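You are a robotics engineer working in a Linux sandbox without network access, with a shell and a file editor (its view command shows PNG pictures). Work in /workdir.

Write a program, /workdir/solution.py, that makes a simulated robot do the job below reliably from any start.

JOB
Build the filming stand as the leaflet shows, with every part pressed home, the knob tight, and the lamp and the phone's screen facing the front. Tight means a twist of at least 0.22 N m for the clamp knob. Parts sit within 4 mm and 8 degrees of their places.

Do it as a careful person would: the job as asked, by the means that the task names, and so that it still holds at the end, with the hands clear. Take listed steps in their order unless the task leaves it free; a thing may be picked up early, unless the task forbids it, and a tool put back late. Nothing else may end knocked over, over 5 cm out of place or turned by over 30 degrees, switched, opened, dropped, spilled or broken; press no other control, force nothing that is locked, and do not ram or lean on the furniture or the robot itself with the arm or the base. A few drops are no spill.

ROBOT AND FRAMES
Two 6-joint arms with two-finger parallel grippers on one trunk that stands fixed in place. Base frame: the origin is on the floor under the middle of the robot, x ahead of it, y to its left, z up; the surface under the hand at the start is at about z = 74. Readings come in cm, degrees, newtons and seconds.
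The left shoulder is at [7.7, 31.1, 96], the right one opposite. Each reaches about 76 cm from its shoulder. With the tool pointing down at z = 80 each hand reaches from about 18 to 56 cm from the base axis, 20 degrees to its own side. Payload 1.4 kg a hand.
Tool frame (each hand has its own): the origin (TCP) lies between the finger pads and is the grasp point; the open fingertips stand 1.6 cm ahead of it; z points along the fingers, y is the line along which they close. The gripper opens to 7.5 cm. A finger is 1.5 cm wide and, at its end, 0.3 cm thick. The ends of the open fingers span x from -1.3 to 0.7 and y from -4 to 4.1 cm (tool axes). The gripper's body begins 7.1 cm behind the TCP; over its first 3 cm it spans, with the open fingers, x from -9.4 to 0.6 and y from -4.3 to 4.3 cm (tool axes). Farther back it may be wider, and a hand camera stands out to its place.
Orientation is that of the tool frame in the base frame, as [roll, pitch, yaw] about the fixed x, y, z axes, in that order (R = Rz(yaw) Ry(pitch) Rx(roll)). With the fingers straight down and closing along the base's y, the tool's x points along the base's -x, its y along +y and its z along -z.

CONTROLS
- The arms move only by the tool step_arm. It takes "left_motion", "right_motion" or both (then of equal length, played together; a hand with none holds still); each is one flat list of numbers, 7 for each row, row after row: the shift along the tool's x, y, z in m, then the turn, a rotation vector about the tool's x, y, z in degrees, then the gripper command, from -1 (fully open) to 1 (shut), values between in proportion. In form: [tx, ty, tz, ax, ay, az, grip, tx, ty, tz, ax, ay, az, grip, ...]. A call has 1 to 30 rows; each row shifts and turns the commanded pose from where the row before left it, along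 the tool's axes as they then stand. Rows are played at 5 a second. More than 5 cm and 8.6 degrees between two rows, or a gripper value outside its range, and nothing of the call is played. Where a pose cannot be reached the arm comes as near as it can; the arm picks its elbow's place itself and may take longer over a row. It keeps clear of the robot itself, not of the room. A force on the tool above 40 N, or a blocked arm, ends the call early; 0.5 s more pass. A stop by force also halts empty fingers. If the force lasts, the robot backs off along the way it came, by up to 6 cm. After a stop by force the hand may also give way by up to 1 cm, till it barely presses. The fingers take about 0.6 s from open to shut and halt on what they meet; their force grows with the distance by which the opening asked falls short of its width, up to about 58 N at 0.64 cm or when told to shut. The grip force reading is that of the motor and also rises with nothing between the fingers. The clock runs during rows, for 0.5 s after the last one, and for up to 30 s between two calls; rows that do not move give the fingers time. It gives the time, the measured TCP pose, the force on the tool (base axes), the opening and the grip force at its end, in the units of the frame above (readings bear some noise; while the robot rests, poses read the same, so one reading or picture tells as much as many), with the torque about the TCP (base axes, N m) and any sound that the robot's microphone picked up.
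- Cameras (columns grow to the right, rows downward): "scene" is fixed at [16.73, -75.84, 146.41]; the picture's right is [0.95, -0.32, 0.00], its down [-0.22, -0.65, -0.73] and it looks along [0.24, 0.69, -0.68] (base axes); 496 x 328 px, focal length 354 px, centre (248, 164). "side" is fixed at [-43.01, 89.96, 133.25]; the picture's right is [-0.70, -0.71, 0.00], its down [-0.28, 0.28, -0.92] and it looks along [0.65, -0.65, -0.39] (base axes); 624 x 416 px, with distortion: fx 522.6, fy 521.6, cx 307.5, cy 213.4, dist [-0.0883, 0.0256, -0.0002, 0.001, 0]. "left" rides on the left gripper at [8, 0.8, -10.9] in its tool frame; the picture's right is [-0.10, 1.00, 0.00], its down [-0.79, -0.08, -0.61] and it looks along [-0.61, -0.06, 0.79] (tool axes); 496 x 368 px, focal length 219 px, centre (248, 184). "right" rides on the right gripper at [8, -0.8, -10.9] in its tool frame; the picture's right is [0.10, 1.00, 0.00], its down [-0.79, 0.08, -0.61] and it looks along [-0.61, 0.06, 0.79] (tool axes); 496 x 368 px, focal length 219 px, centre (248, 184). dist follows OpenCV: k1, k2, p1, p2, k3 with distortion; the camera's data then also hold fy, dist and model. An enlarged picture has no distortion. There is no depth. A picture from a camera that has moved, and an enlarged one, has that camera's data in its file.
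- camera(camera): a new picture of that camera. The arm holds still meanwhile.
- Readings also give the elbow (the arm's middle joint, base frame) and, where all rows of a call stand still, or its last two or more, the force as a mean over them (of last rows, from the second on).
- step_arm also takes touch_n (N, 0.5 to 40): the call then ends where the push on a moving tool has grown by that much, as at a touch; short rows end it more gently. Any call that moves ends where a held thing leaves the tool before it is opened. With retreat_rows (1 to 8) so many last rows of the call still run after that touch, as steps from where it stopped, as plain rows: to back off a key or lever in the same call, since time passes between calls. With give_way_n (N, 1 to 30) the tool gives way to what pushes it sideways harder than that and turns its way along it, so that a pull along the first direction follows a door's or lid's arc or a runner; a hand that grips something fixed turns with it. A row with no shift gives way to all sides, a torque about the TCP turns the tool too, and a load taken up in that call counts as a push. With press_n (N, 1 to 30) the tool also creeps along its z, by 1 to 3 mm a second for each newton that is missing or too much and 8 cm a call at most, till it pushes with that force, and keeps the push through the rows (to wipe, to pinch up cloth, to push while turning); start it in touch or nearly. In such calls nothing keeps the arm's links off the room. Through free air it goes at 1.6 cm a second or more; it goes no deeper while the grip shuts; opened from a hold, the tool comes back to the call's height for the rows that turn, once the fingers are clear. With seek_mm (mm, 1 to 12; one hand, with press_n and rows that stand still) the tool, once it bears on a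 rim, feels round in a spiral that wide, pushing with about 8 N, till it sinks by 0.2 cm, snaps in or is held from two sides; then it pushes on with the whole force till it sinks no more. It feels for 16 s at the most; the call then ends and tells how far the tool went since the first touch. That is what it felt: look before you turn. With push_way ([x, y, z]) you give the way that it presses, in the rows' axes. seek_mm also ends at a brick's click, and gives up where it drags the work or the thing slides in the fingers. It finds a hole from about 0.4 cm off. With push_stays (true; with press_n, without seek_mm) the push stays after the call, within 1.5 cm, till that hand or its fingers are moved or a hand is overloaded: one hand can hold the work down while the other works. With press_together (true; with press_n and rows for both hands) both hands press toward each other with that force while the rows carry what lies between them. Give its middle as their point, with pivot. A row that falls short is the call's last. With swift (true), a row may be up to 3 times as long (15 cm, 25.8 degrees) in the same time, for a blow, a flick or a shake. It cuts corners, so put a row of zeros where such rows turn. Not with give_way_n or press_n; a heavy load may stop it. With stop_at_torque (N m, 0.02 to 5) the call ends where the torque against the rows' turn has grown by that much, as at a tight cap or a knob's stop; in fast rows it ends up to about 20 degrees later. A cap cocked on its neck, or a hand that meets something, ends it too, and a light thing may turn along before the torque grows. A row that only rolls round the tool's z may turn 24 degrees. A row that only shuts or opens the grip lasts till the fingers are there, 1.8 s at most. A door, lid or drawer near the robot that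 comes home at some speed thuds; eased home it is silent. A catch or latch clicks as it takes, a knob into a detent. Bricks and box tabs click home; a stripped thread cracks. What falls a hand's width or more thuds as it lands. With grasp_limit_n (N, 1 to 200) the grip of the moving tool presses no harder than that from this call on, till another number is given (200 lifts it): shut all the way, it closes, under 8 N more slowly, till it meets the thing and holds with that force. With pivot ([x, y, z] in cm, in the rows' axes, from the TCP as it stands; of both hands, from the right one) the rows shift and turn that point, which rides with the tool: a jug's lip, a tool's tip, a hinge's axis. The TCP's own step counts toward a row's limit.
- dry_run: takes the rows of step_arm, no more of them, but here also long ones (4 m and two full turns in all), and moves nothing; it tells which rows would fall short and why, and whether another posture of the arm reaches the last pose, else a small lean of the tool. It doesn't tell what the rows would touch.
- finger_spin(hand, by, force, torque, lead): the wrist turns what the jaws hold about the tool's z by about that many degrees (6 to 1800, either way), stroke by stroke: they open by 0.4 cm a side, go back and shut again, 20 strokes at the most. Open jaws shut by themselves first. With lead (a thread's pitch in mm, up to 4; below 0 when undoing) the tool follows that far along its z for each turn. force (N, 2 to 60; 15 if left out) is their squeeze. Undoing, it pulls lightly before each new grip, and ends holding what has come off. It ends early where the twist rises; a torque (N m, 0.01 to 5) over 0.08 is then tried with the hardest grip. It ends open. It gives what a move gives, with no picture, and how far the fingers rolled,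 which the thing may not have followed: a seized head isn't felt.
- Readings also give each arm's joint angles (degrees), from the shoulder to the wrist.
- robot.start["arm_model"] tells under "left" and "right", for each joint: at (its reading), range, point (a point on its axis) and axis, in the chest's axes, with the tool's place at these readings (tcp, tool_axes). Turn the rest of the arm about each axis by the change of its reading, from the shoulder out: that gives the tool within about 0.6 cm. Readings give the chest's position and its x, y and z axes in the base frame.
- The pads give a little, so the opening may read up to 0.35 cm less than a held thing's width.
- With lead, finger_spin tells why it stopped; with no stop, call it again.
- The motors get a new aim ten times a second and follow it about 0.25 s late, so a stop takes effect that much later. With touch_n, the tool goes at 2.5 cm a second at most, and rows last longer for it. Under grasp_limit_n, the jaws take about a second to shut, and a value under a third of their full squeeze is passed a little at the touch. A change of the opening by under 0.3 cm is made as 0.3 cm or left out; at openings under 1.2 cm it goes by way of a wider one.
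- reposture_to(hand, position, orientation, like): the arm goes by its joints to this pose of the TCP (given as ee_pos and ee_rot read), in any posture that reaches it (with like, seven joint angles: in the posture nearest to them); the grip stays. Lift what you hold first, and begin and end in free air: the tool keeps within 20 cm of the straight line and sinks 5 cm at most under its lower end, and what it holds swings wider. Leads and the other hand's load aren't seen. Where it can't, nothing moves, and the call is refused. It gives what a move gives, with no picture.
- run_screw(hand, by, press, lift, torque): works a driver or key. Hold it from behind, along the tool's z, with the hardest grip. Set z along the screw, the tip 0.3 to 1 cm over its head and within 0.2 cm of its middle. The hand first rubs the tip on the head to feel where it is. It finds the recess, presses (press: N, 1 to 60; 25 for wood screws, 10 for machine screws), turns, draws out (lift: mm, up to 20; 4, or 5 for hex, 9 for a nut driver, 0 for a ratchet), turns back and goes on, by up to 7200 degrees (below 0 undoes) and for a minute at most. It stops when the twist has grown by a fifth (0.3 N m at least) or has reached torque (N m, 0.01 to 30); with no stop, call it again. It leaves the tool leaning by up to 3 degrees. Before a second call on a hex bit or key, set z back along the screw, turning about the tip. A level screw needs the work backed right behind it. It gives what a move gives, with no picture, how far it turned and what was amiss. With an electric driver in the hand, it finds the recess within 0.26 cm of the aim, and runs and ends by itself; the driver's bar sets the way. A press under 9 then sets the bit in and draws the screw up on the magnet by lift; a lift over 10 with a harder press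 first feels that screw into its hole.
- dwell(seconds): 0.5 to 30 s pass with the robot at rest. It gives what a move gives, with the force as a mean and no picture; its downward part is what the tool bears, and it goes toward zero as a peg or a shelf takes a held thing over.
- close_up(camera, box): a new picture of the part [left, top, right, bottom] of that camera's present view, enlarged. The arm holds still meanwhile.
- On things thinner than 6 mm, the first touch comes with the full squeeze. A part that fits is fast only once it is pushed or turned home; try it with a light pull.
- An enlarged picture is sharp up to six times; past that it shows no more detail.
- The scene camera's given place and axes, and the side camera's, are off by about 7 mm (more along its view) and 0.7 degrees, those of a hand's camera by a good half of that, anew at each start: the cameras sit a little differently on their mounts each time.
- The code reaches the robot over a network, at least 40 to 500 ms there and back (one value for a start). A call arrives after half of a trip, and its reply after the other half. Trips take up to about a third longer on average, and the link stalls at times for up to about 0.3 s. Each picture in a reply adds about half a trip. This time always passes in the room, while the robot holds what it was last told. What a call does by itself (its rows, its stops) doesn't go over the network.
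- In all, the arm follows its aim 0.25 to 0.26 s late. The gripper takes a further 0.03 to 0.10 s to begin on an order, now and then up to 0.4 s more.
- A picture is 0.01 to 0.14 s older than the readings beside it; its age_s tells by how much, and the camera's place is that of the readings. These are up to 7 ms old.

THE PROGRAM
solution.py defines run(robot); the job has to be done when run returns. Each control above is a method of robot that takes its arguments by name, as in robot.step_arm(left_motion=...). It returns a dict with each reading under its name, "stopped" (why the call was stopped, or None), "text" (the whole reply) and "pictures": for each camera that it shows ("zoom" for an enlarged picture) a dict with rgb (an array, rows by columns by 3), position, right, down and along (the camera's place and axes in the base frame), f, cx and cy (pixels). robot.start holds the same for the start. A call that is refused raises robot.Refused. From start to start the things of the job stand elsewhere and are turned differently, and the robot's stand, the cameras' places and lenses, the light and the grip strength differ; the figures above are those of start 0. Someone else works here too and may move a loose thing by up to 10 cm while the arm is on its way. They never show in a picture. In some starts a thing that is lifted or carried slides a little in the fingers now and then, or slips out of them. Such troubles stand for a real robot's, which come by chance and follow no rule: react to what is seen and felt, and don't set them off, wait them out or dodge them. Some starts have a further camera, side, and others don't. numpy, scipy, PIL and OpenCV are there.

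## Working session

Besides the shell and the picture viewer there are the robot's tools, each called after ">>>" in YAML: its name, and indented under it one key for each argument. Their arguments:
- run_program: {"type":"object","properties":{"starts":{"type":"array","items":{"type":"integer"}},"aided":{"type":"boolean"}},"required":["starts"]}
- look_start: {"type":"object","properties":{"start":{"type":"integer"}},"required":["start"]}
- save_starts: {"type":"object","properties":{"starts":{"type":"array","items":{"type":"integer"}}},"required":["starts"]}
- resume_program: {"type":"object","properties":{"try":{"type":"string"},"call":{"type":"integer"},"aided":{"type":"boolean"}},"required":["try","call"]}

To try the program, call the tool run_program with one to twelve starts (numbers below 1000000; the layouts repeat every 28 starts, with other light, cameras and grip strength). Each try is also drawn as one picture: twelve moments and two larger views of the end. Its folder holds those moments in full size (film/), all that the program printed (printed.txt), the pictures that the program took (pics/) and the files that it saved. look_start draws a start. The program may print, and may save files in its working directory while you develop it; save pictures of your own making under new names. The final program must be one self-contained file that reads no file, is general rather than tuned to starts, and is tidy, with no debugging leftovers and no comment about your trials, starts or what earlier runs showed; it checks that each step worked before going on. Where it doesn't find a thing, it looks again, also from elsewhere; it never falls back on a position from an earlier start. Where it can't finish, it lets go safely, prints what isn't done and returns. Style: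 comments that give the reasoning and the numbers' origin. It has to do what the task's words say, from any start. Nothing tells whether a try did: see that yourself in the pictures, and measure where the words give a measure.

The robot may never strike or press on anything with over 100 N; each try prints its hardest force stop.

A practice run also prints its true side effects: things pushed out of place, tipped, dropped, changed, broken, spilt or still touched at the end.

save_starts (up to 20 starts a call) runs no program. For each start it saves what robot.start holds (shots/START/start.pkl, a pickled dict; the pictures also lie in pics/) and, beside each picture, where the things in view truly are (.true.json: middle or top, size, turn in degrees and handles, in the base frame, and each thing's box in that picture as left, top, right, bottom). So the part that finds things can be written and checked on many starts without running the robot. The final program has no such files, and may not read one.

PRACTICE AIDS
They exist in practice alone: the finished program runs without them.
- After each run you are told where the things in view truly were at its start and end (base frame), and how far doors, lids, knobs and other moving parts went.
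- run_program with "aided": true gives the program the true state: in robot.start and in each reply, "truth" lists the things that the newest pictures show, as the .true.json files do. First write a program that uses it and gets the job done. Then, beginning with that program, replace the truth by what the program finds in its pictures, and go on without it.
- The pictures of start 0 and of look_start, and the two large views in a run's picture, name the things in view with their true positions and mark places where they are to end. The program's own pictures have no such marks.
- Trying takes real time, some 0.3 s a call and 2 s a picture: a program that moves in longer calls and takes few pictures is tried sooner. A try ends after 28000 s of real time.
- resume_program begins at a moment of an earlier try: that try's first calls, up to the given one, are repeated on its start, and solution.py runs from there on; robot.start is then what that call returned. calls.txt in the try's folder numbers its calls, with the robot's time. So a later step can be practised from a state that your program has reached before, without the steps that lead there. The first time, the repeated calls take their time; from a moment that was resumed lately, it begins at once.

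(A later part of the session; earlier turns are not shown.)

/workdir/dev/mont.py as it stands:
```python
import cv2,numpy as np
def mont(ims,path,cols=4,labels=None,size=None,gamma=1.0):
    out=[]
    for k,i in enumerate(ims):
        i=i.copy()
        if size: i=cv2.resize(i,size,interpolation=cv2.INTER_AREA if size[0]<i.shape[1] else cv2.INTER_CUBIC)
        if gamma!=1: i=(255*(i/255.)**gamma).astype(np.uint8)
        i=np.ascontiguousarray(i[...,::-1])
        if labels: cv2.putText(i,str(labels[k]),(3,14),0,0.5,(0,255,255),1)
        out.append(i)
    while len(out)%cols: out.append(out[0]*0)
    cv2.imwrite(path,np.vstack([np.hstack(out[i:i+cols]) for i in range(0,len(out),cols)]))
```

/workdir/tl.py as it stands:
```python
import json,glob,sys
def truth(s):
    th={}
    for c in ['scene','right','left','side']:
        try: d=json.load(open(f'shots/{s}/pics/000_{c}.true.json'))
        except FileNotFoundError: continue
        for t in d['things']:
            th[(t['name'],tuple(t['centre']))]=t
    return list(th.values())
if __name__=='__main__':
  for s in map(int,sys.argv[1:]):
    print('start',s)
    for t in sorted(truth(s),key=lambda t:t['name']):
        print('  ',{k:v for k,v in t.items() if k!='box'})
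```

View /workdir/v/a.png

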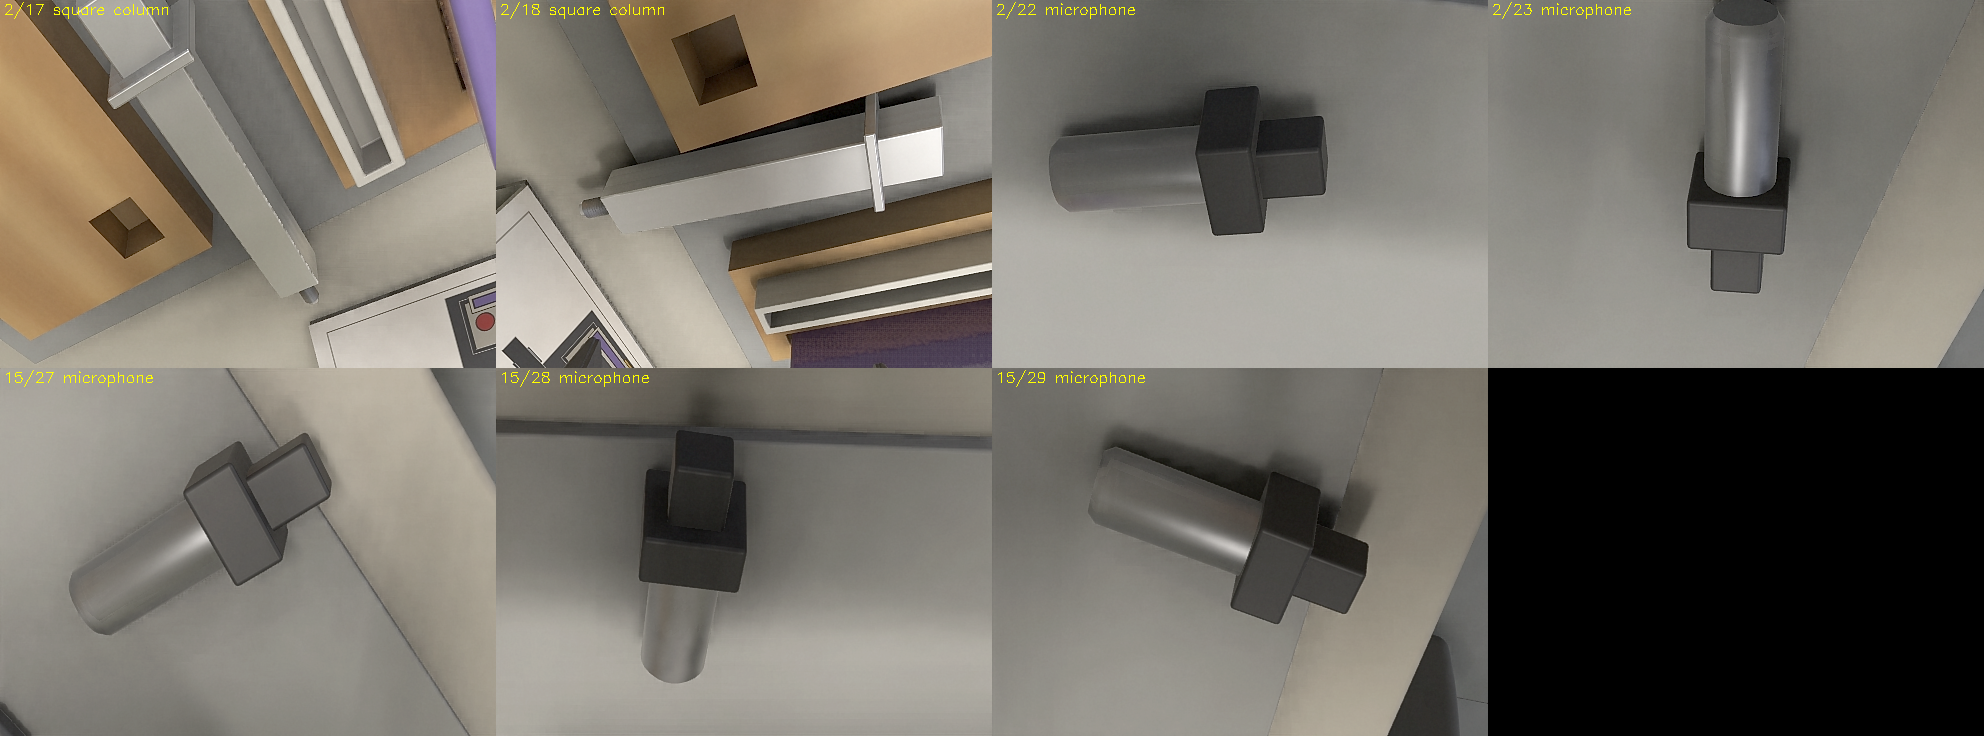

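View /workdir/v/b.png

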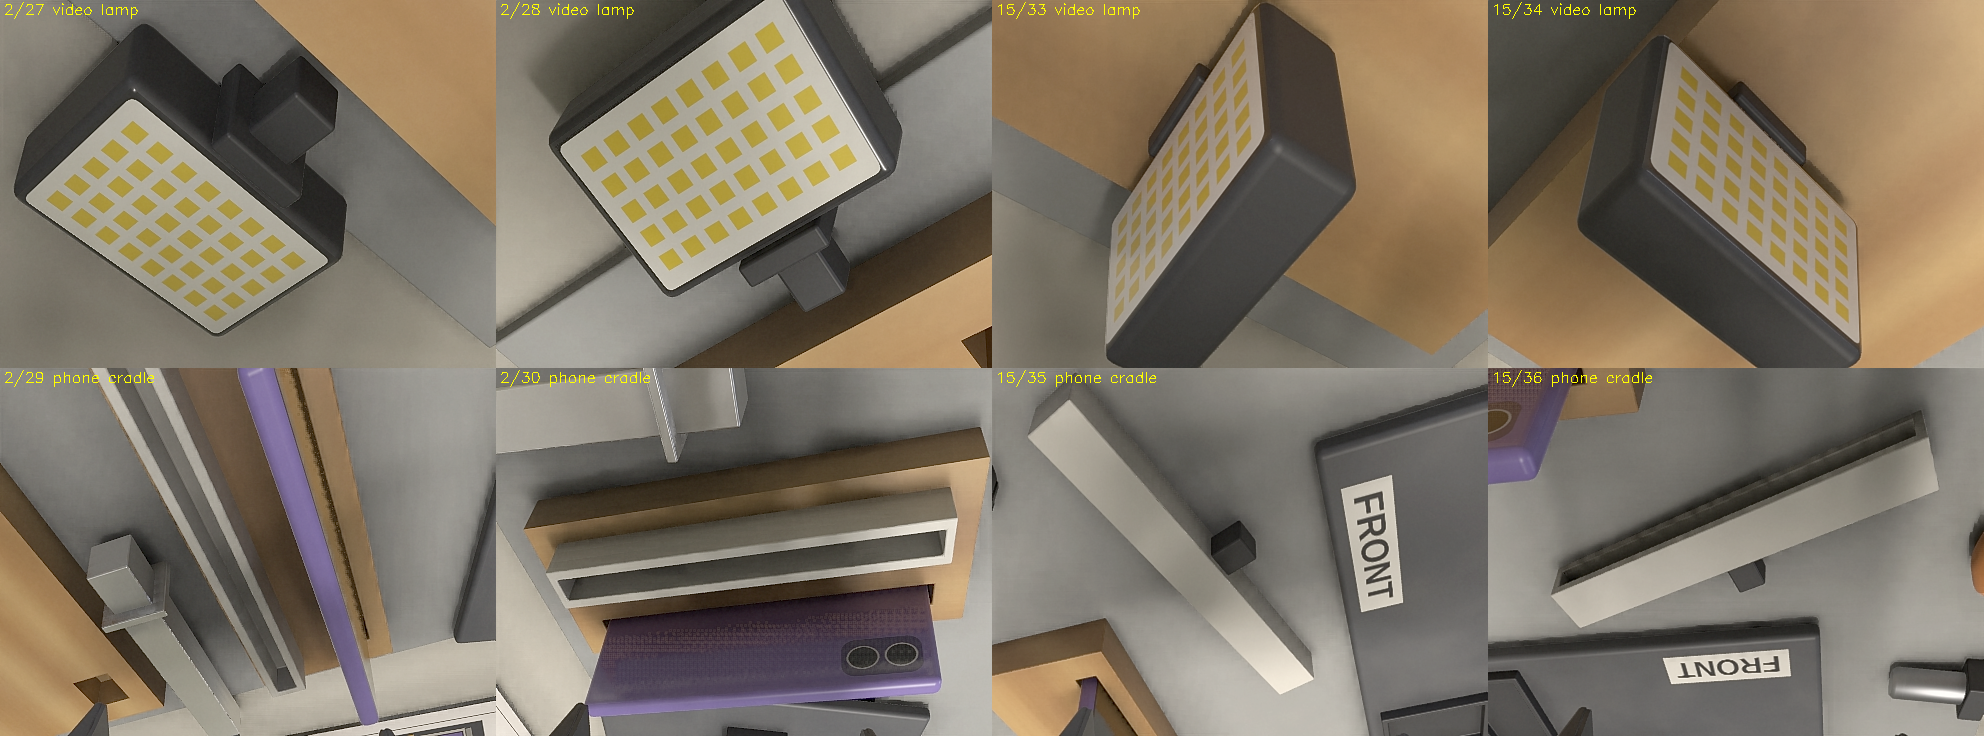

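View /workdir/v/c.png

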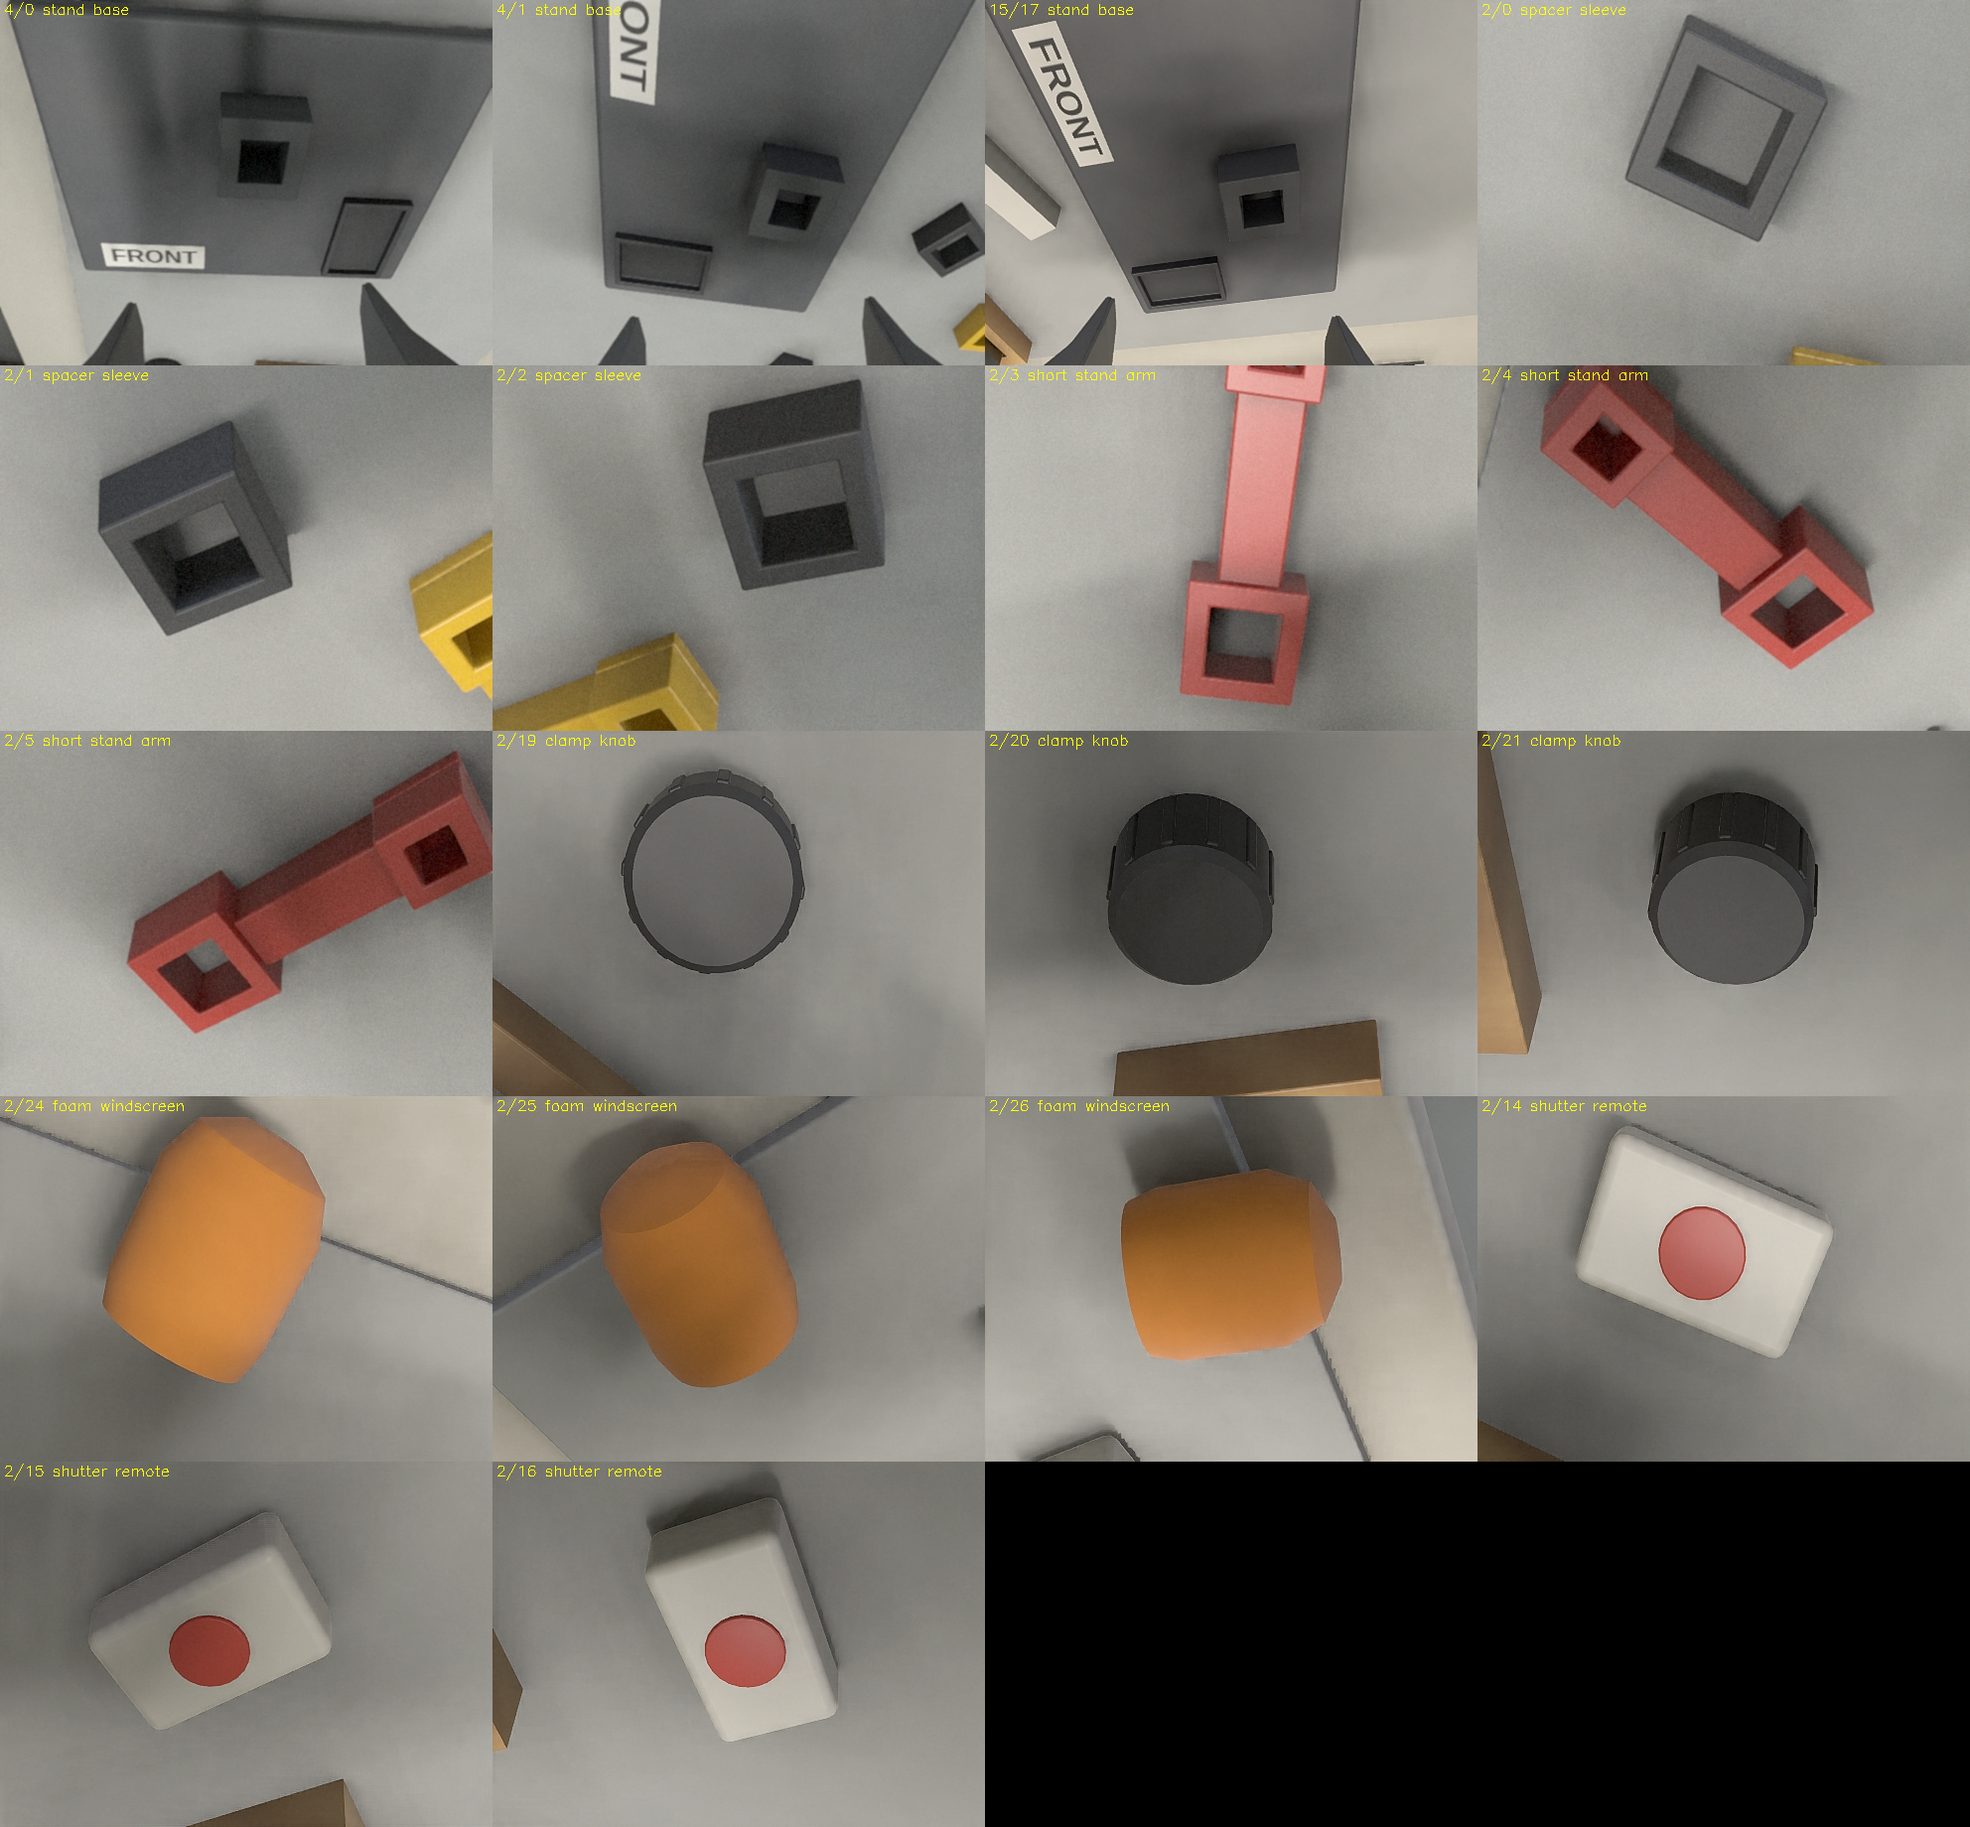

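```bash
mkdir -p /workdir/src; cd /workdir; cat > src/a_geom.py <<'E'
import itertools
import math

import cv2
import numpy as np
from scipy.spatial import ConvexHull

cv2.setNumThreads(1)

# --------------------------------------------------------------------------------------
# Rigid motions. Lengths are in cm, angles in degrees unless a name says otherwise.
# --------------------------------------------------------------------------------------
X, Y, Z = np.eye(3)


def unit(v):
    return v / np.maximum(np.linalg.norm(v, axis=-1, keepdims=True), 1e-12)


def norm(v):
    return float(np.linalg.norm(v))


def rot(vector):
    """Rotation matrix of a rotation vector in radians."""
    return cv2.Rodrigues(np.asarray(vector, float))[0]


def rotvec(R):
    """Rotation vector (radians) of a matrix; exact for small angles too."""
    skew = np.array([R[2, 1] - R[1, 2], R[0, 2] - R[2, 0], R[1, 0] - R[0, 1]]) / 2
    if norm(skew) < 1e-3 and np.trace(R) > 0:
        return skew
    return cv2.Rodrigues(np.ascontiguousarray(R, float))[0].ravel()


def pose(R=np.eye(3), p=(0, 0, 0)):
    T = np.eye(4)
    T[:3, :3], T[:3, 3] = R, p
    return T


def shift(x=0.0, y=0.0, z=0.0):
    return pose(p=(x, y, z))


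def turn(axis, degrees):
    return pose(rot(np.asarray(axis, float) * math.radians(degrees)))


def inv(T):
    return pose(T[:3, :3].T, -T[:3, :3].T @ T[:3, 3])


def apply(T, points):
    return np.asarray(points) @ T[:3, :3].T + T[:3, 3]


def nudge(T, twist):
    """T shifted by twist[:3] and turned about its own origin by twist[3:] (outer axes, radians)."""
    return pose(rot(twist[3:]) @ T[:3, :3], T[:3, 3] + twist[:3])


def between(A, B):
    """The twist for which nudge(A, twist) is B."""
    return np.r_[B[:3, 3] - A[:3, 3], rotvec(B[:3, :3] @ A[:3, :3].T)]


def apart(A, B):
    """Distance and angle between two poses."""
    twist = between(A, B)
    return norm(twist[:3]), math.degrees(norm(twist[3:]))


def heading(v):
    return math.degrees(math.atan2(v[1], v[0]))


def cross(a, b):
    return a[..., [1, 2, 0]] * b[..., [2, 0, 1]] - a[..., [2, 0, 1]] * b[..., [1, 2, 0]]


def spread(*sigmas):
    """Covariance of a twist from three sigmas in cm and three in degrees."""
    return np.diag(np.r_[sigmas[:3], np.radians(sigmas[3:])] ** 2)


# --------------------------------------------------------------------------------------
# Shapes: unions of convex solids, with points along their edges to match in pictures.
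# --------------------------------------------------------------------------------------
class Solid:
    """The convex hull of some corners, with a colour and the radius of its rounded edges."""

    def __init__(self, corners, colour, radius=0.0):
        self.corners, self.colour, self.radius = np.asarray(corners, float), colour, radius
        hull = ConvexHull(self.corners)
        self.planes = hull.equations[np.unique(hull.equations.round(4) + 0.0, axis=0, return_index=True)[1]]
        self.edges, self.triangles = [], list(zip(self.corners[hull.simplices], hull.equations[:, :3]))
        for i, (facet, others) in enumerate(zip(hull.simplices, hull.neighbors)):
            for k, j in enumerate(others):
                n1, n2 = hull.equations[i, :3], hull.equations[j, :3]
                if i < j and n1 @ n2 < 0.9995:
                    self.edges.append((*self.corners[np.delete(facet, k)], n1, n2))


def box(wide, deep, z0, z1, colour, at=(0, 0), radius=0.0):
    return [Solid([(at[0] + i * wide / 2, at[1] + j * deep / 2, z)
                   for i in (-1, 1) for j in (-1, 1) for z in (z0, z1)], colour, radius)]


def walls(outer, inner, z0, z1, colour, at=(0, 0)):
    """Four mitred walls round a rectangular hole."""
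    ring = [(-1, -1), (1, -1), (1, 1), (-1, 1), (-1, -1)]
    return [Solid([(at[0] + i * w / 2, at[1] + j * d / 2, z) for i, j in pair for w, d in (outer, inner)
                   for z in (z0, z1)], colour) for pair in zip(ring, ring[1:])]


def lathe(profile, colour, at=(0, 0), sides=24):
    """A convex body of revolution from (radius, height) pairs."""
    angles = (np.arange(sides) + 0.5) * 2 * math.pi / sides
    return [Solid([(at[0] + r * math.cos(a), at[1] + r * math.sin(a), z) for r, z in profile for a in angles], colour)]


class Shape:
    def __init__(self, solids, step=0.12):
        self.solids, self.step = solids, step
        self.planes = np.vstack([s.planes for s in solids])
        self.first = np.cumsum([0] + [len(s.planes) for s in solids[:-1]])
        self.corners = np.vstack([s.corners for s in solids])
        self.low, self.high = self.corners.min(0), self.corners.max(0)
        self.middle = (self.low + self.high) / 2
        self.reach = float(np.linalg.norm(self.corners - self.middle, axis=1).max())
        self._sample_edges()

    def depths(self, points):
        """Signed distance (a lower bound outside) of each point to each solid."""
        return np.maximum.reduceat(points @ self.planes[:, :3].T + self.planes[:, 3], self.first, axis=-1)

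    def distance(self, points):
        return self.depths(points).min(-1)

    def _sample_edges(self):
        rows = []
        for index, solid in enumerate(self.solids):
            for a, b, n1, n2 in solid.edges:
                length = norm(b - a)
                margin = min(solid.radius + 0.3 * self.step, length / 2)
                count = max(1, round((length - 2 * margin) / self.step))
                for t in margin + (np.arange(count) + 0.5) / count * (length - 2 * margin):
                    rows.append(np.r_[a + (b - a) * t / length, (b - a) / length, n1, n2, solid.radius, index])
        rows = np.array(rows)
        # An edge of one solid is an edge of the whole only where the material round it
        # is neither all solid nor a flat face of one colour.
        point, along, n1 = rows[:, :3], rows[:, 3:6], rows[:, 6:9]
        angles = (np.arange(16) + 0.37) * math.pi / 8
        ring = point[:, None] + 0.012 * (np.cos(angles)[:, None] * n1[:, None]
                                         + np.sin(angles)[:, None] * cross(along, n1)[:, None])
        inside = self.depths(ring) < 0
        filled = inside.any(2).sum(1)
        own = inside[np.arange(len(rows)), :, rows[:, 13].astype(int)].sum(1)
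        colours = np.array([s.colour for s in self.solids])
        mixed = (inside.any(1) & (colours[None] != colours[rows[:, 13].astype(int), None])).any(1)
        rows = rows[(filled < 16) & ((filled != 8) | (own == filled) | mixed)]
        joined = (self.depths(rows[:, :3]) < 0.005).sum(1) > 1
        # Where solids meet, the edge is sharp and its own two faces say nothing of what is seen.
        rows[joined, 12] = 0
        self.point, self.along, self.n1, self.n2 = rows[:, :3], rows[:, 3:6], rows[:, 6:9], rows[:, 9:12]
        self.radius, self.joined = rows[:, 12], joined
        self.colour = colours[rows[:, 13].astype(int)]
        self.crease = (self.n1 * self.n2).sum(1) < 0.87

    def hides(self, points, eye, slack=0.03):
        """Which points have this shape between them and the eye (all in the shape's frame)."""
        ray = eye - points
        length = np.linalg.norm(ray, axis=1, keepdims=True)
        height = points @ self.planes[:, :3].T + self.planes[:, 3]
        slope = (ray / length) @ self.planes[:, :3].T
        slope[np.abs(slope) < 1e-9] = 1e-9
        t = -height / slope
        enter = np.maximum.reduceat(np.where(slope < 0, t, -1e9), self.first, axis=1)
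        leave = np.minimum.reduceat(np.where(slope > 0, t, 1e9), self.first, axis=1)
        return (np.minimum(leave, length) - np.maximum(enter, 0) > slack).any(1)

    def outline(self, eye, stride=1):
        """Edge points seen from the eye: places, directions, outward normals of the silhouette, indices."""
        i = np.arange(0, len(self.point), stride)
        sight = eye - self.point[i]
        front1, front2 = (sight * self.n1[i]).sum(1) > 0, (sight * self.n2[i]).sum(1) > 0
        rim = front1 != front2
        keep = rim | (front1 & self.crease[i] & (self.radius[i] < 0.15))
        i, sight, rim = i[keep], sight[keep], rim[keep]
        keep = ~self.hides(self.point[i], eye)
        i, sight, rim = i[keep], sight[keep], rim[keep]
        mean = self.n1[i] + self.n2[i]
        out = unit(cross(self.along[i], sight))
        out *= np.where((out * mean).sum(1) < 0, -1, 1)[:, None]
        # A rounded edge shows as the silhouette of a cylinder that lies inside the sharp corner.
        points = self.point[i] + self.radius[i, None] * (np.where(rim[:, None], out, unit(mean)) - mean)
        return points, self.along[i], out * (rim & ~self.joined[i])[:, None], i
E
cat > dev/parts0.py <<'E'
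import sys; sys.path.insert(0,'/workdir/src')
from a_geom import *
def arm(L,col): return (lambda p: walls((3.4,3.4),(p['hole'],)*2,0,2.0,col)+box(L-1.7-p['head']/2,p['bw'],p['b0'],p['b1'],col,((L+1.7-p['head']/2)/2,0))+walls((p['head'],)*2,(p['h2'],)*2,0,p['hh'],col,(L,0)), dict(hole=2.1,head=2.4,bw=1.8,b0=0.02,b1=1.4,h2=1.25,hh=2.0))
def rotx(solids,T): return [Solid(apply(T,s.corners),s.colour,s.radius) for s in solids]
P={
'stand base':(lambda p: box(20,14,0,p['t'],'dark',radius=0.2)+walls((p['so'],)*2,(p['si'],)*2,p['t'],3.4,'dark',(0,p['sy']))+walls((p['fx'],p['fy']),(p['ix'],p['iy']),p['t'],p['fz'],'black',(p['cx'],p['cy']))+box(p['lw'],p['ld'],p['t'],p['t']+.02,'white',(p['lx'],p['ly'])),
  dict(t=1.0,so=3.8,si=2.05,sy=2.5,fx=3.7,fy=5.5,ix=3.1,iy=4.9,fz=1.5,cx=7.0,cy=-3.4,lw=6,ld=2,lx=-5.5,ly=-5.5)),
'spacer sleeve':(lambda p: walls((p['o'],)*2,(p['hole'],)*2,0,1.8,'black'),dict(o=3.2,hole=2.1)),
'short stand arm':arm(7.5,'red'),'long stand arm':arm(11.5,'blue'),'medium stand arm':arm(8.0,'yellow'),
'clamp knob':(lambda p: lathe([(p['r'],0),(p['r'],p['h']),(p['r2'],2.0)],'black'),dict(r=1.8,h=1.85,r2=1.65)),
'shutter remote':(lambda p: box(3.0,4.8,0,p['h'],'white',radius=p['rr'])+lathe([(p['r'],p['h']),(p['r'],1.6)],'red',(0,p['y'])),dict(h=1.5,rr=0.25,r=0.85,y=-0.5)),
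'square column':(lambda p: box(p['f'],p['f'],0,p['c0'],'metal')+box(3.2,3.2,p['c0'],p['c1'],'metal')+lathe([(p['s']/2**.5,p['c1']),(p['s']/2**.5,p['s1']),(p['s2']/2**.5,p['s3'])],'metal',sides=4)+lathe([(p['r'],p['s3']),(p['r'],15.6)],'metal',sides=12),dict(f=2.0,c0=2.2,c1=2.6,s=2.0,s1=13.7,s2=1.7,s3=14.0,r=0.4)),
'microphone':(lambda p: box(p['f'],p['f'],0,p['c0'],'black',radius=.05)+box(2.2,2.2,p['c0'],p['c1'],'black',radius=.08)+lathe([(p['r'],p['c1']),(p['r'],p['h']),(p['r2'],6.1)],'metal'),dict(f=1.2,c0=1.4,c1=2.5,r=0.8,h=5.8,r2=0.65)),
'video lamp':(lambda p: box(p['f'],p['f'],0,p['c0'],'black',radius=.05)+box(p['cw'],2.2,p['c0'],p['c1'],'black',radius=.08)+box(6.4,p['t'],p['c1'],6.6,'black',radius=p['rr'])+box(p['lw'],.04,p['l0'],p['l1'],'white',(0,-p['t']/2-.02)),dict(f=1.2,c0=1.4,c1=2.0,cw=2.2,t=1.8,rr=0.25,lw=5.8,l0=2.3,l1=6.3)),
'phone cradle':(lambda p: box(p['f'],p['f'],0,p['c0'],'black',radius=.05)+box(15.6,1.8,p['c0'],p['c1'],'light')+walls((15.6,1.8),(p['ix'],p['iy']),p['c1'],3.4,'light'),dict(f=1.2,c0=1.4,c1=1.9,ix=14.9,iy=1.0)),
'foam windscreen':(lambda p: lathe([(p['r0'],0),(p['r1'],p['z1']),(p['r1'],p['z2']),(p['r3'],p['z3']),(p['r4'],4.0)],'orange'),dict(r0=1.3,r1=1.55,z1=.6,z2=2.8,r3=1.3,z3=3.55,r4=.6)),
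'phone':(lambda p: box(14.8,p['t'],0,7.1,'purple',radius=p['rr']),dict(t=.9,rr=.35)),
'phone block':(lambda p: box(7,18,0,2.2,'wood'),{}),
'parts block':(lambda p: box(11,19,0,2.2,'wood'),{}),
'work board':(lambda p: box(84,35,0,.6,'mat'),{}),
}
E
cat > src/b_vision.py <<'E'
from a_geom import *

# --------------------------------------------------------------------------------------
# Pictures, and fitting a shape's edges to them.
# --------------------------------------------------------------------------------------
class View:
    """A picture with its pinhole data and the camera's pose."""

    def __init__(self, picture, camera, covers=()):
        self.rgb = picture["rgb"]
        self.f, self.centre = picture["f"], np.array([picture["cx"], picture["cy"]]) - 0.5
        self.size = np.array(self.rgb.shape[1::-1])
        self.camera = camera
        self.covers = list(covers)  # (shape, pose in the camera's frame) of the hand and its load
        self._smooth = {}

    def project(self, points):
        local = apply(inv(self.camera), points)
        return local[..., :2] / np.maximum(local[..., 2:], 0.5) * self.f + self.centre

    def holds(self, pixels, margin=3):
        return ((pixels > margin) & (pixels < self.size - 1 - margin)).all(-1)

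    def smooth(self, sigma):
        if sigma not in self._smooth:
            self._smooth[sigma] = cv2.GaussianBlur(self.rgb.astype(np.float32), (0, 0), sigma)
        return self._smooth[sigma]

    def sample(self, pixels, sigma):
        grid = np.asarray(pixels, np.float32)
        return cv2.remap(self.smooth(sigma), grid[..., 0], grid[..., 1], cv2.INTER_LINEAR,
                         borderMode=cv2.BORDER_REPLICATE)

    def unhidden(self, points, others):
        """Which points lie in the picture and behind neither the hand nor the other things."""
        eye = self.camera[:3, 3]
        seen = self.holds(self.project(points)) & ((points - eye) @ self.camera[:3, 2] > 2)
        for shape, T in [(s, self.camera @ T) for s, T in self.covers] + list(others):
            rays = points[seen] - eye
            middle = apply(T, shape.middle) - eye
            near = np.flatnonzero(seen)[np.linalg.norm(cross(unit(rays), middle), axis=1) < shape.reach]
            if len(near):
                back = inv(T)
                seen[near] = ~shape.hides(apply(back, points[near]), apply(back, eye), 0.1)
        return seen


class Edges:
    """For the edge points of posed shapes in one view: the picture's edges that lie across them."""

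    PEAKS = 5

    def __init__(self, view, items, others, search, gap):
        """search: how far to look to either side (pixels); gap: spacing of the points (pixels)."""
        self.view = view
        eye = view.camera[:3, 3]
        parts = []
        for k, (shape, T) in enumerate(items):
            scale = view.f / max(norm(apply(T, shape.middle) - eye), 5)
            points, along, out, index = shape.outline(apply(inv(T), eye), max(1, round(gap / scale / shape.step)))
            points = apply(T, points)
            seen = view.unhidden(points, list(others) + items[:k] + items[k + 1:])
            dark = np.isin(shape.colour[index], ("black", "dark"))
            parts.append(np.c_[points, along @ T[:3, :3].T, out @ T[:3, :3].T, dark, np.full(len(index), k), index][seen])
        rows = np.vstack(parts)
        pixels = view.project(rows[:, :3])
        tangent = view.project(rows[:, :3] + 0.01 * rows[:, 3:6]) - pixels
        # Edges that run almost along the line of sight are too short to measure.
        keep = np.linalg.norm(tangent, axis=1) * np.linalg.norm(rows[:, :3] - eye, axis=1) > 0.003 * view.f
        rows, self.pixels, tangent = rows[keep], pixels[keep], unit(tangent[keep])
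        self.points, self.item, self.index = rows[:, :3], rows[:, 10].astype(int), rows[:, 11].astype(int)
        self.normal = tangent[:, ::-1] * (1, -1)
        self.count = len(rows)
        if self.count:
            outward = ((view.project(self.points + 0.01 * rows[:, 6:9]) - self.pixels) * self.normal).sum(1)
            self.rim = np.abs(rows[:, 6:9]).sum(1) > 0
            self._find(tangent, np.sign(outward) * rows[:, 9], search, gap)

    def _find(self, tangent, brighter, search, gap):
        pitch = 1 if search <= 30 else 2
        steps = np.arange(-int(search / pitch) - 2, int(search / pitch) + 3) * pitch
        line = self.pixels[:, None] + steps[:, None] * self.normal[:, None]
        sigma = 0.8 * pitch
        # Three parallel lines average the grain away along the edge.
        colours = sum(self.view.sample(line + k * min(gap / 3, 2.5) * tangent[:, None], sigma) for k in (-1, 0, 1)) / 3
        slope = colours[:, 2:] - colours[:, :-2]
        size = np.sqrt((slope ** 2).mean(2))
        left, mid, right = size[:, :-2], size[:, 1:-1], size[:, 2:]
        # An edge counts in full when it stands well above the grain and above 6 % of the brightness.
        floor = 2.5 * np.percentile(size, 35) + 0.06 * colours[:, 2:-2].mean(2)
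        strength = mid ** 2 / (mid ** 2 + floor ** 2) * ((mid > left) & (mid >= right))
        # Sharpening puts a faint fringe beside every strong edge.
        strength *= np.minimum(1, (mid / (0.5 * cv2.dilate(size, np.ones((1, 7), np.uint8))[:, 1:-1] + 1e-6)) ** 2)
        strength *= self.view.holds(line[:, 2:-2], 1)
        # A black part's silhouette is seldom brighter than what lies behind it.
        strength *= np.where(slope[:, 1:-1].sum(2) * brighter[:, None] < 0, 0.4, 1)
        place = steps[2:-2] + pitch * 0.5 * (left - right) / np.minimum(left - 2 * mid + right, -1e-6)
        best = np.argsort(-strength, axis=1)[:, :max(self.PEAKS, int(search / 4))]
        self.strength = np.take_along_axis(strength, best, 1)
        self.offset = np.where(self.strength > 0, np.take_along_axis(place, best, 1), 1e3)

    def jacobian(self, pivot):
        """Pixels that each point moves across its edge for a twist about the pivot."""
        view = self.view
        local = apply(inv(view.camera), self.points)
        across = np.c_[self.normal, -(self.normal * local[:, :2]).sum(1) / local[:, 2]] * (view.f / local[:, 2:])
        across = across @ view.camera[:3, :3].T
        return np.c_[across, cross(self.points - pivot, across)]


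def match(offset, strength, moved, sigma):
    """Weight and residual of the picture edge that best explains each point."""
    residual = offset - moved[:, None]
    weight = strength * np.exp(-0.5 * (residual / sigma[:, None]) ** 2)
    best = weight.argmax(1)[:, None]
    return np.take_along_axis(weight, best, 1)[:, 0], np.take_along_axis(residual, best, 1)[:, 0]


class Fit:
    """A fitted pose, with its covariance, the pictures' share of the information, and its support."""

    def __init__(self, T, cov, information, support, count):
        self.T, self.cov, self.information, self.support, self.count = T, cov, information, support, count


RANDOM = np.random.default_rng(1)


def explore(J, offset, strength, mean, cov, blur):
    """The twist under the prior that puts most points on edges, by sampling ever closer round the best."""
    pick = RANDOM.permutation(len(J))[:260]
    J, offset, strength, blur = J[pick], offset[pick], strength[pick], blur[pick]
    root, precision = np.linalg.cholesky(cov), np.linalg.inv(cov)
    swing = np.linalg.norm(J @ root, axis=1)
    rows = np.arange(len(J))
    leaders = np.array([np.zeros(6), mean])
    for scale, count, keep in ((1.0, 700, 10), (0.4, 500, 6), (0.15, 300, 1)):
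        sigma = np.maximum(0.3 * scale * swing, blur)
        cell = sigma / 1.5
        grid = np.arange(-40, 41)[None, :, None] * cell[:, None, None]
        table = (strength[:, None] * np.exp(-0.5 * ((grid - offset[:, None]) / sigma[:, None, None]) ** 2)).max(2)
        trials = leaders[np.arange(count) % len(leaders)]
        trials[len(leaders):] += scale * RANDOM.standard_normal((count - len(leaders), 6)) @ root.T
        cells = np.clip(np.rint(trials @ J.T / cell), -40, 40).astype(int) + 40
        score = table[rows, cells].mean(1) - 0.004 * (((trials - mean) @ precision) * (trials - mean)).sum(1)
        leaders = trials[np.argsort(-score)[:keep]]
    return leaders[0]


def fit(views, items, T0, cov, others=(), start=None, rounds=3, wide=True):
    """Fit the pose of a rigid group of (shape, pose in the group) to views; prior T0 with covariance cov.

    wide: search the whole prior first; otherwise only descend from the start.
    """
    T = T0 if start is None else start
    precision = np.linalg.inv(cov)
    root = np.linalg.cholesky(cov)
    extent = max(norm(apply(P, s.middle)) + s.reach for s, P in items)
    doubt = math.sqrt(np.trace(cov[:3, :3])) + 0.6 * extent * math.sqrt(np.trace(cov[3:, 3:]))
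    result = Fit(T, cov, np.zeros((6, 6)), 0.0, 0)
    for stage in range(rounds):
        searching = wide and stage == 0
        found = []
        for view in views:
            scale = view.f / max(min(norm(apply(T @ P, s.middle) - view.camera[:3, 3]) for s, P in items), 8)
            search = np.clip(2 * doubt * scale, 8, 90) if searching else np.clip(0.25 * scale, 6, 14)
            edges = Edges(view, [(s, T @ P) for s, P in items], others, search, 4 if scale < 15 else 6)
            if edges.count:
                # The shapes are true to about 0.2 mm, and an edge is found to about 0.7 pixels.
                found.append((edges, np.full(edges.count, math.hypot(0.7, 0.02 * scale))))
        if sum(e.count for e, _ in found) < 8:
            return Fit(T, cov, np.zeros((6, 6)), 0.0, 0)
        J = np.vstack([e.jacobian(T[:3, 3]) for e, _ in found])
        peaks = max(e.offset.shape[1] for e, _ in found)
        offset, strength = (np.vstack([np.pad(getattr(e, name), ((0, 0), (0, peaks - e.offset.shape[1]))) for e, _ in found])
                            for name in ("offset", "strength"))
        blur = np.concatenate([b for _, b in found])
        mean = between(T, T0)
        twist = explore(J, offset, strength, mean, cov, 1.5 * blur) if searching else np.zeros(6)
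        # Neighbouring points share their errors, so many points count as some 40 independent ones.
        share = min(1.0, 40 * len(found) ** 0.5 / len(J))
        for widen in (3, 3, 2, 2, 1.5, 1.5, 1.5) if stage < rounds - 1 else (2, 1.5, 1.5, 1.5, 1.5):
            weight, residual = match(offset, strength, J @ twist, widen * blur)
            weighted = J.T * (share * weight / (0.6 * blur) ** 2)
            information = weighted @ J
            twist = twist + np.linalg.solve(information + precision, weighted @ residual + precision @ (mean - twist))
        T = nudge(T, twist)
        result = Fit(T, np.linalg.inv(information + precision), information, float(weight.mean()), len(J))
    return result
E
cat > dev/dbg.py <<'E'
import sys; sys.path[:0]=['/workdir/src','/workdir/dev']
from b_vision import *
from mont import mont
import pickle,time
np.set_printoptions(precision=2,suppress=True,linewidth=200)
def campose(p):
    R=np.array([p['right'],p['down'],p['along']]).T;u,_,v=np.linalg.svd(R)
    return pose(u@v,p['position'])
def draw(view,items,others=(),k=1,img=None,col=None,gamma=0.7):
    im=cv2.resize((255*(view.rgb/255.)**gamma).astype(np.uint8),None,fx=k,fy=k,interpolation=cv2.INTER_CUBIC) if img is None else img
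    if not len(items): return im
    e=Edges(view,list(items),others,6,4)
    if e.count:
        w,_=match(e.offset,e.strength,np.zeros(e.count),np.full(e.count,1.5))
        for p,ww in zip(e.pixels,w):
            q=np.round((p+.5)*k-.5).astype(int)
            cv2.circle(im,tuple(map(int,q)),1,col or ((0,255,0) if ww>.3 else (255,0,255)),-1)
    return im
E
cat > /tmp/a.py <<'E'
from dbg import *
from parts0 import P
sys.path.insert(0,'/workdir')
from tl import truth
for s in (2,4,15):
    for t in truth(s):
        if t['tilt']>20: print(s,t['name'],t['centre'],t['yaw'],t['tilt'])
t=time.time()
S={n:Shape(f(p),0.12 if n not in('work board',) else .5) for n,(f,p) in P.items()}
print(time.time()-t,{n:len(s.point) for n,s in S.items()})
L=pickle.load(open('runs/006_start15/log.pkl','rb'))
def tpose(t):
    T=pose(p=t['centre'])@turn(Z,t['yaw'])@turn(X,t['tilt'])
    if t['name']=='medium stand arm': T=T@turn(Z,-90)
    return T@pose(p=-S[t['name']].middle)
ims=[]
for i in (3,17,20,27,30,35):
    e=L[i];v=View(e['wide'],campose(e['wide']))
    items=[(S[t['name']],tpose(t)) for t in truth(15)]
    ims.append(draw(v,items,k=1))
mont(ims,'v/a.png',3)
E
PYTHONPATH=dev python3 /tmp/a.py
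```

```text
Traceback (most recent call last):
  File "/tmp/a.py", line 1, in <module>
    from dbg import *
  File "/workdir/dev/dbg.py", line 2, in <module>
    from b_vision import *
  File "/workdir/src/b_vision.py", line 1, in <module>
    from a_geom import *
  File "/workdir/src/a_geom.py", line 4, in <module>
    import cv2
ModuleNotFoundError: No module named 'cv2'
```

View /workdir/v/a.png

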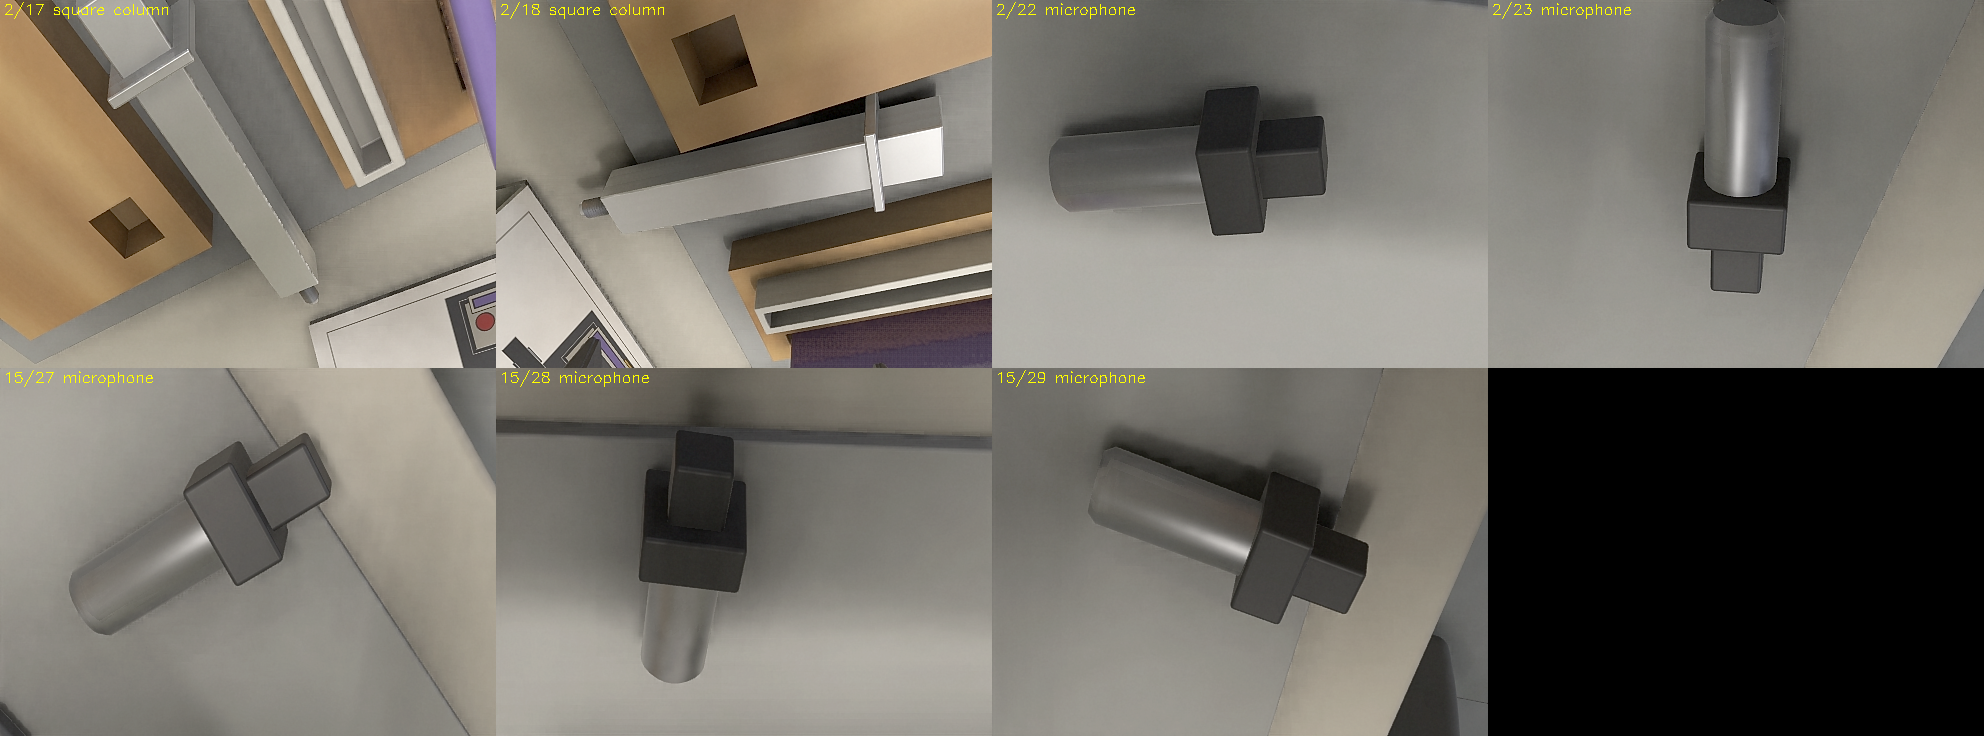

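```bash
cd /workdir; echo $PYTHONPATH; cat > py <<'E'
#!/bin/bash
cd /workdir; OMP_NUM_THREADS=1 OPENBLAS_NUM_THREADS=1 PYTHONPATH=$PYTHONPATH:/workdir/dev:/workdir/src:/workdir exec python3 "$@"
E
chmod +x py; ./py /tmp/a.py
```

```text
2 square column [58.9, -15.5, 75.9] -3.0 93
2 microphone [32.3, 2.9, 75.7] -76.0 95
2 foam windscreen [28.8, -25.0, 76.1] -106.0 91
2 video lamp [53.5, -32.6, 75.5] 178.0 99
4 microphone [65.2, -19.1, 75.7] 160.0 95
4 foam windscreen [35.9, -25.4, 76.1] -141.0 90
4 video lamp [66.4, -39.9, 75.1] 2.0 91
15 square column [65.7, -23.6, 75.5] 14.0 94
15 microphone [30.9, 1.3, 75.7] -6.0 95
15 foam windscreen [29.4, -6.4, 76.1] 169.0 88
15 phone cradle [40.8, -7.5, 75.5] 19.0 90
0.2791173458099365 {'stand base': 2688, 'spacer sleeve': 568, 'short stand arm': 1356, 'long stand arm': 1488, 'medium stand arm': 1372, 'clamp knob': 600, 'shutter remote': 324, 'square column': 1160, 'microphone': 1036, 'video lamp': 952, 'phone cradle': 1420, 'foam windscreen': 1104, 'phone': 684, 'phone block': 900, 'parts block': 1068, 'work board': 948}
```

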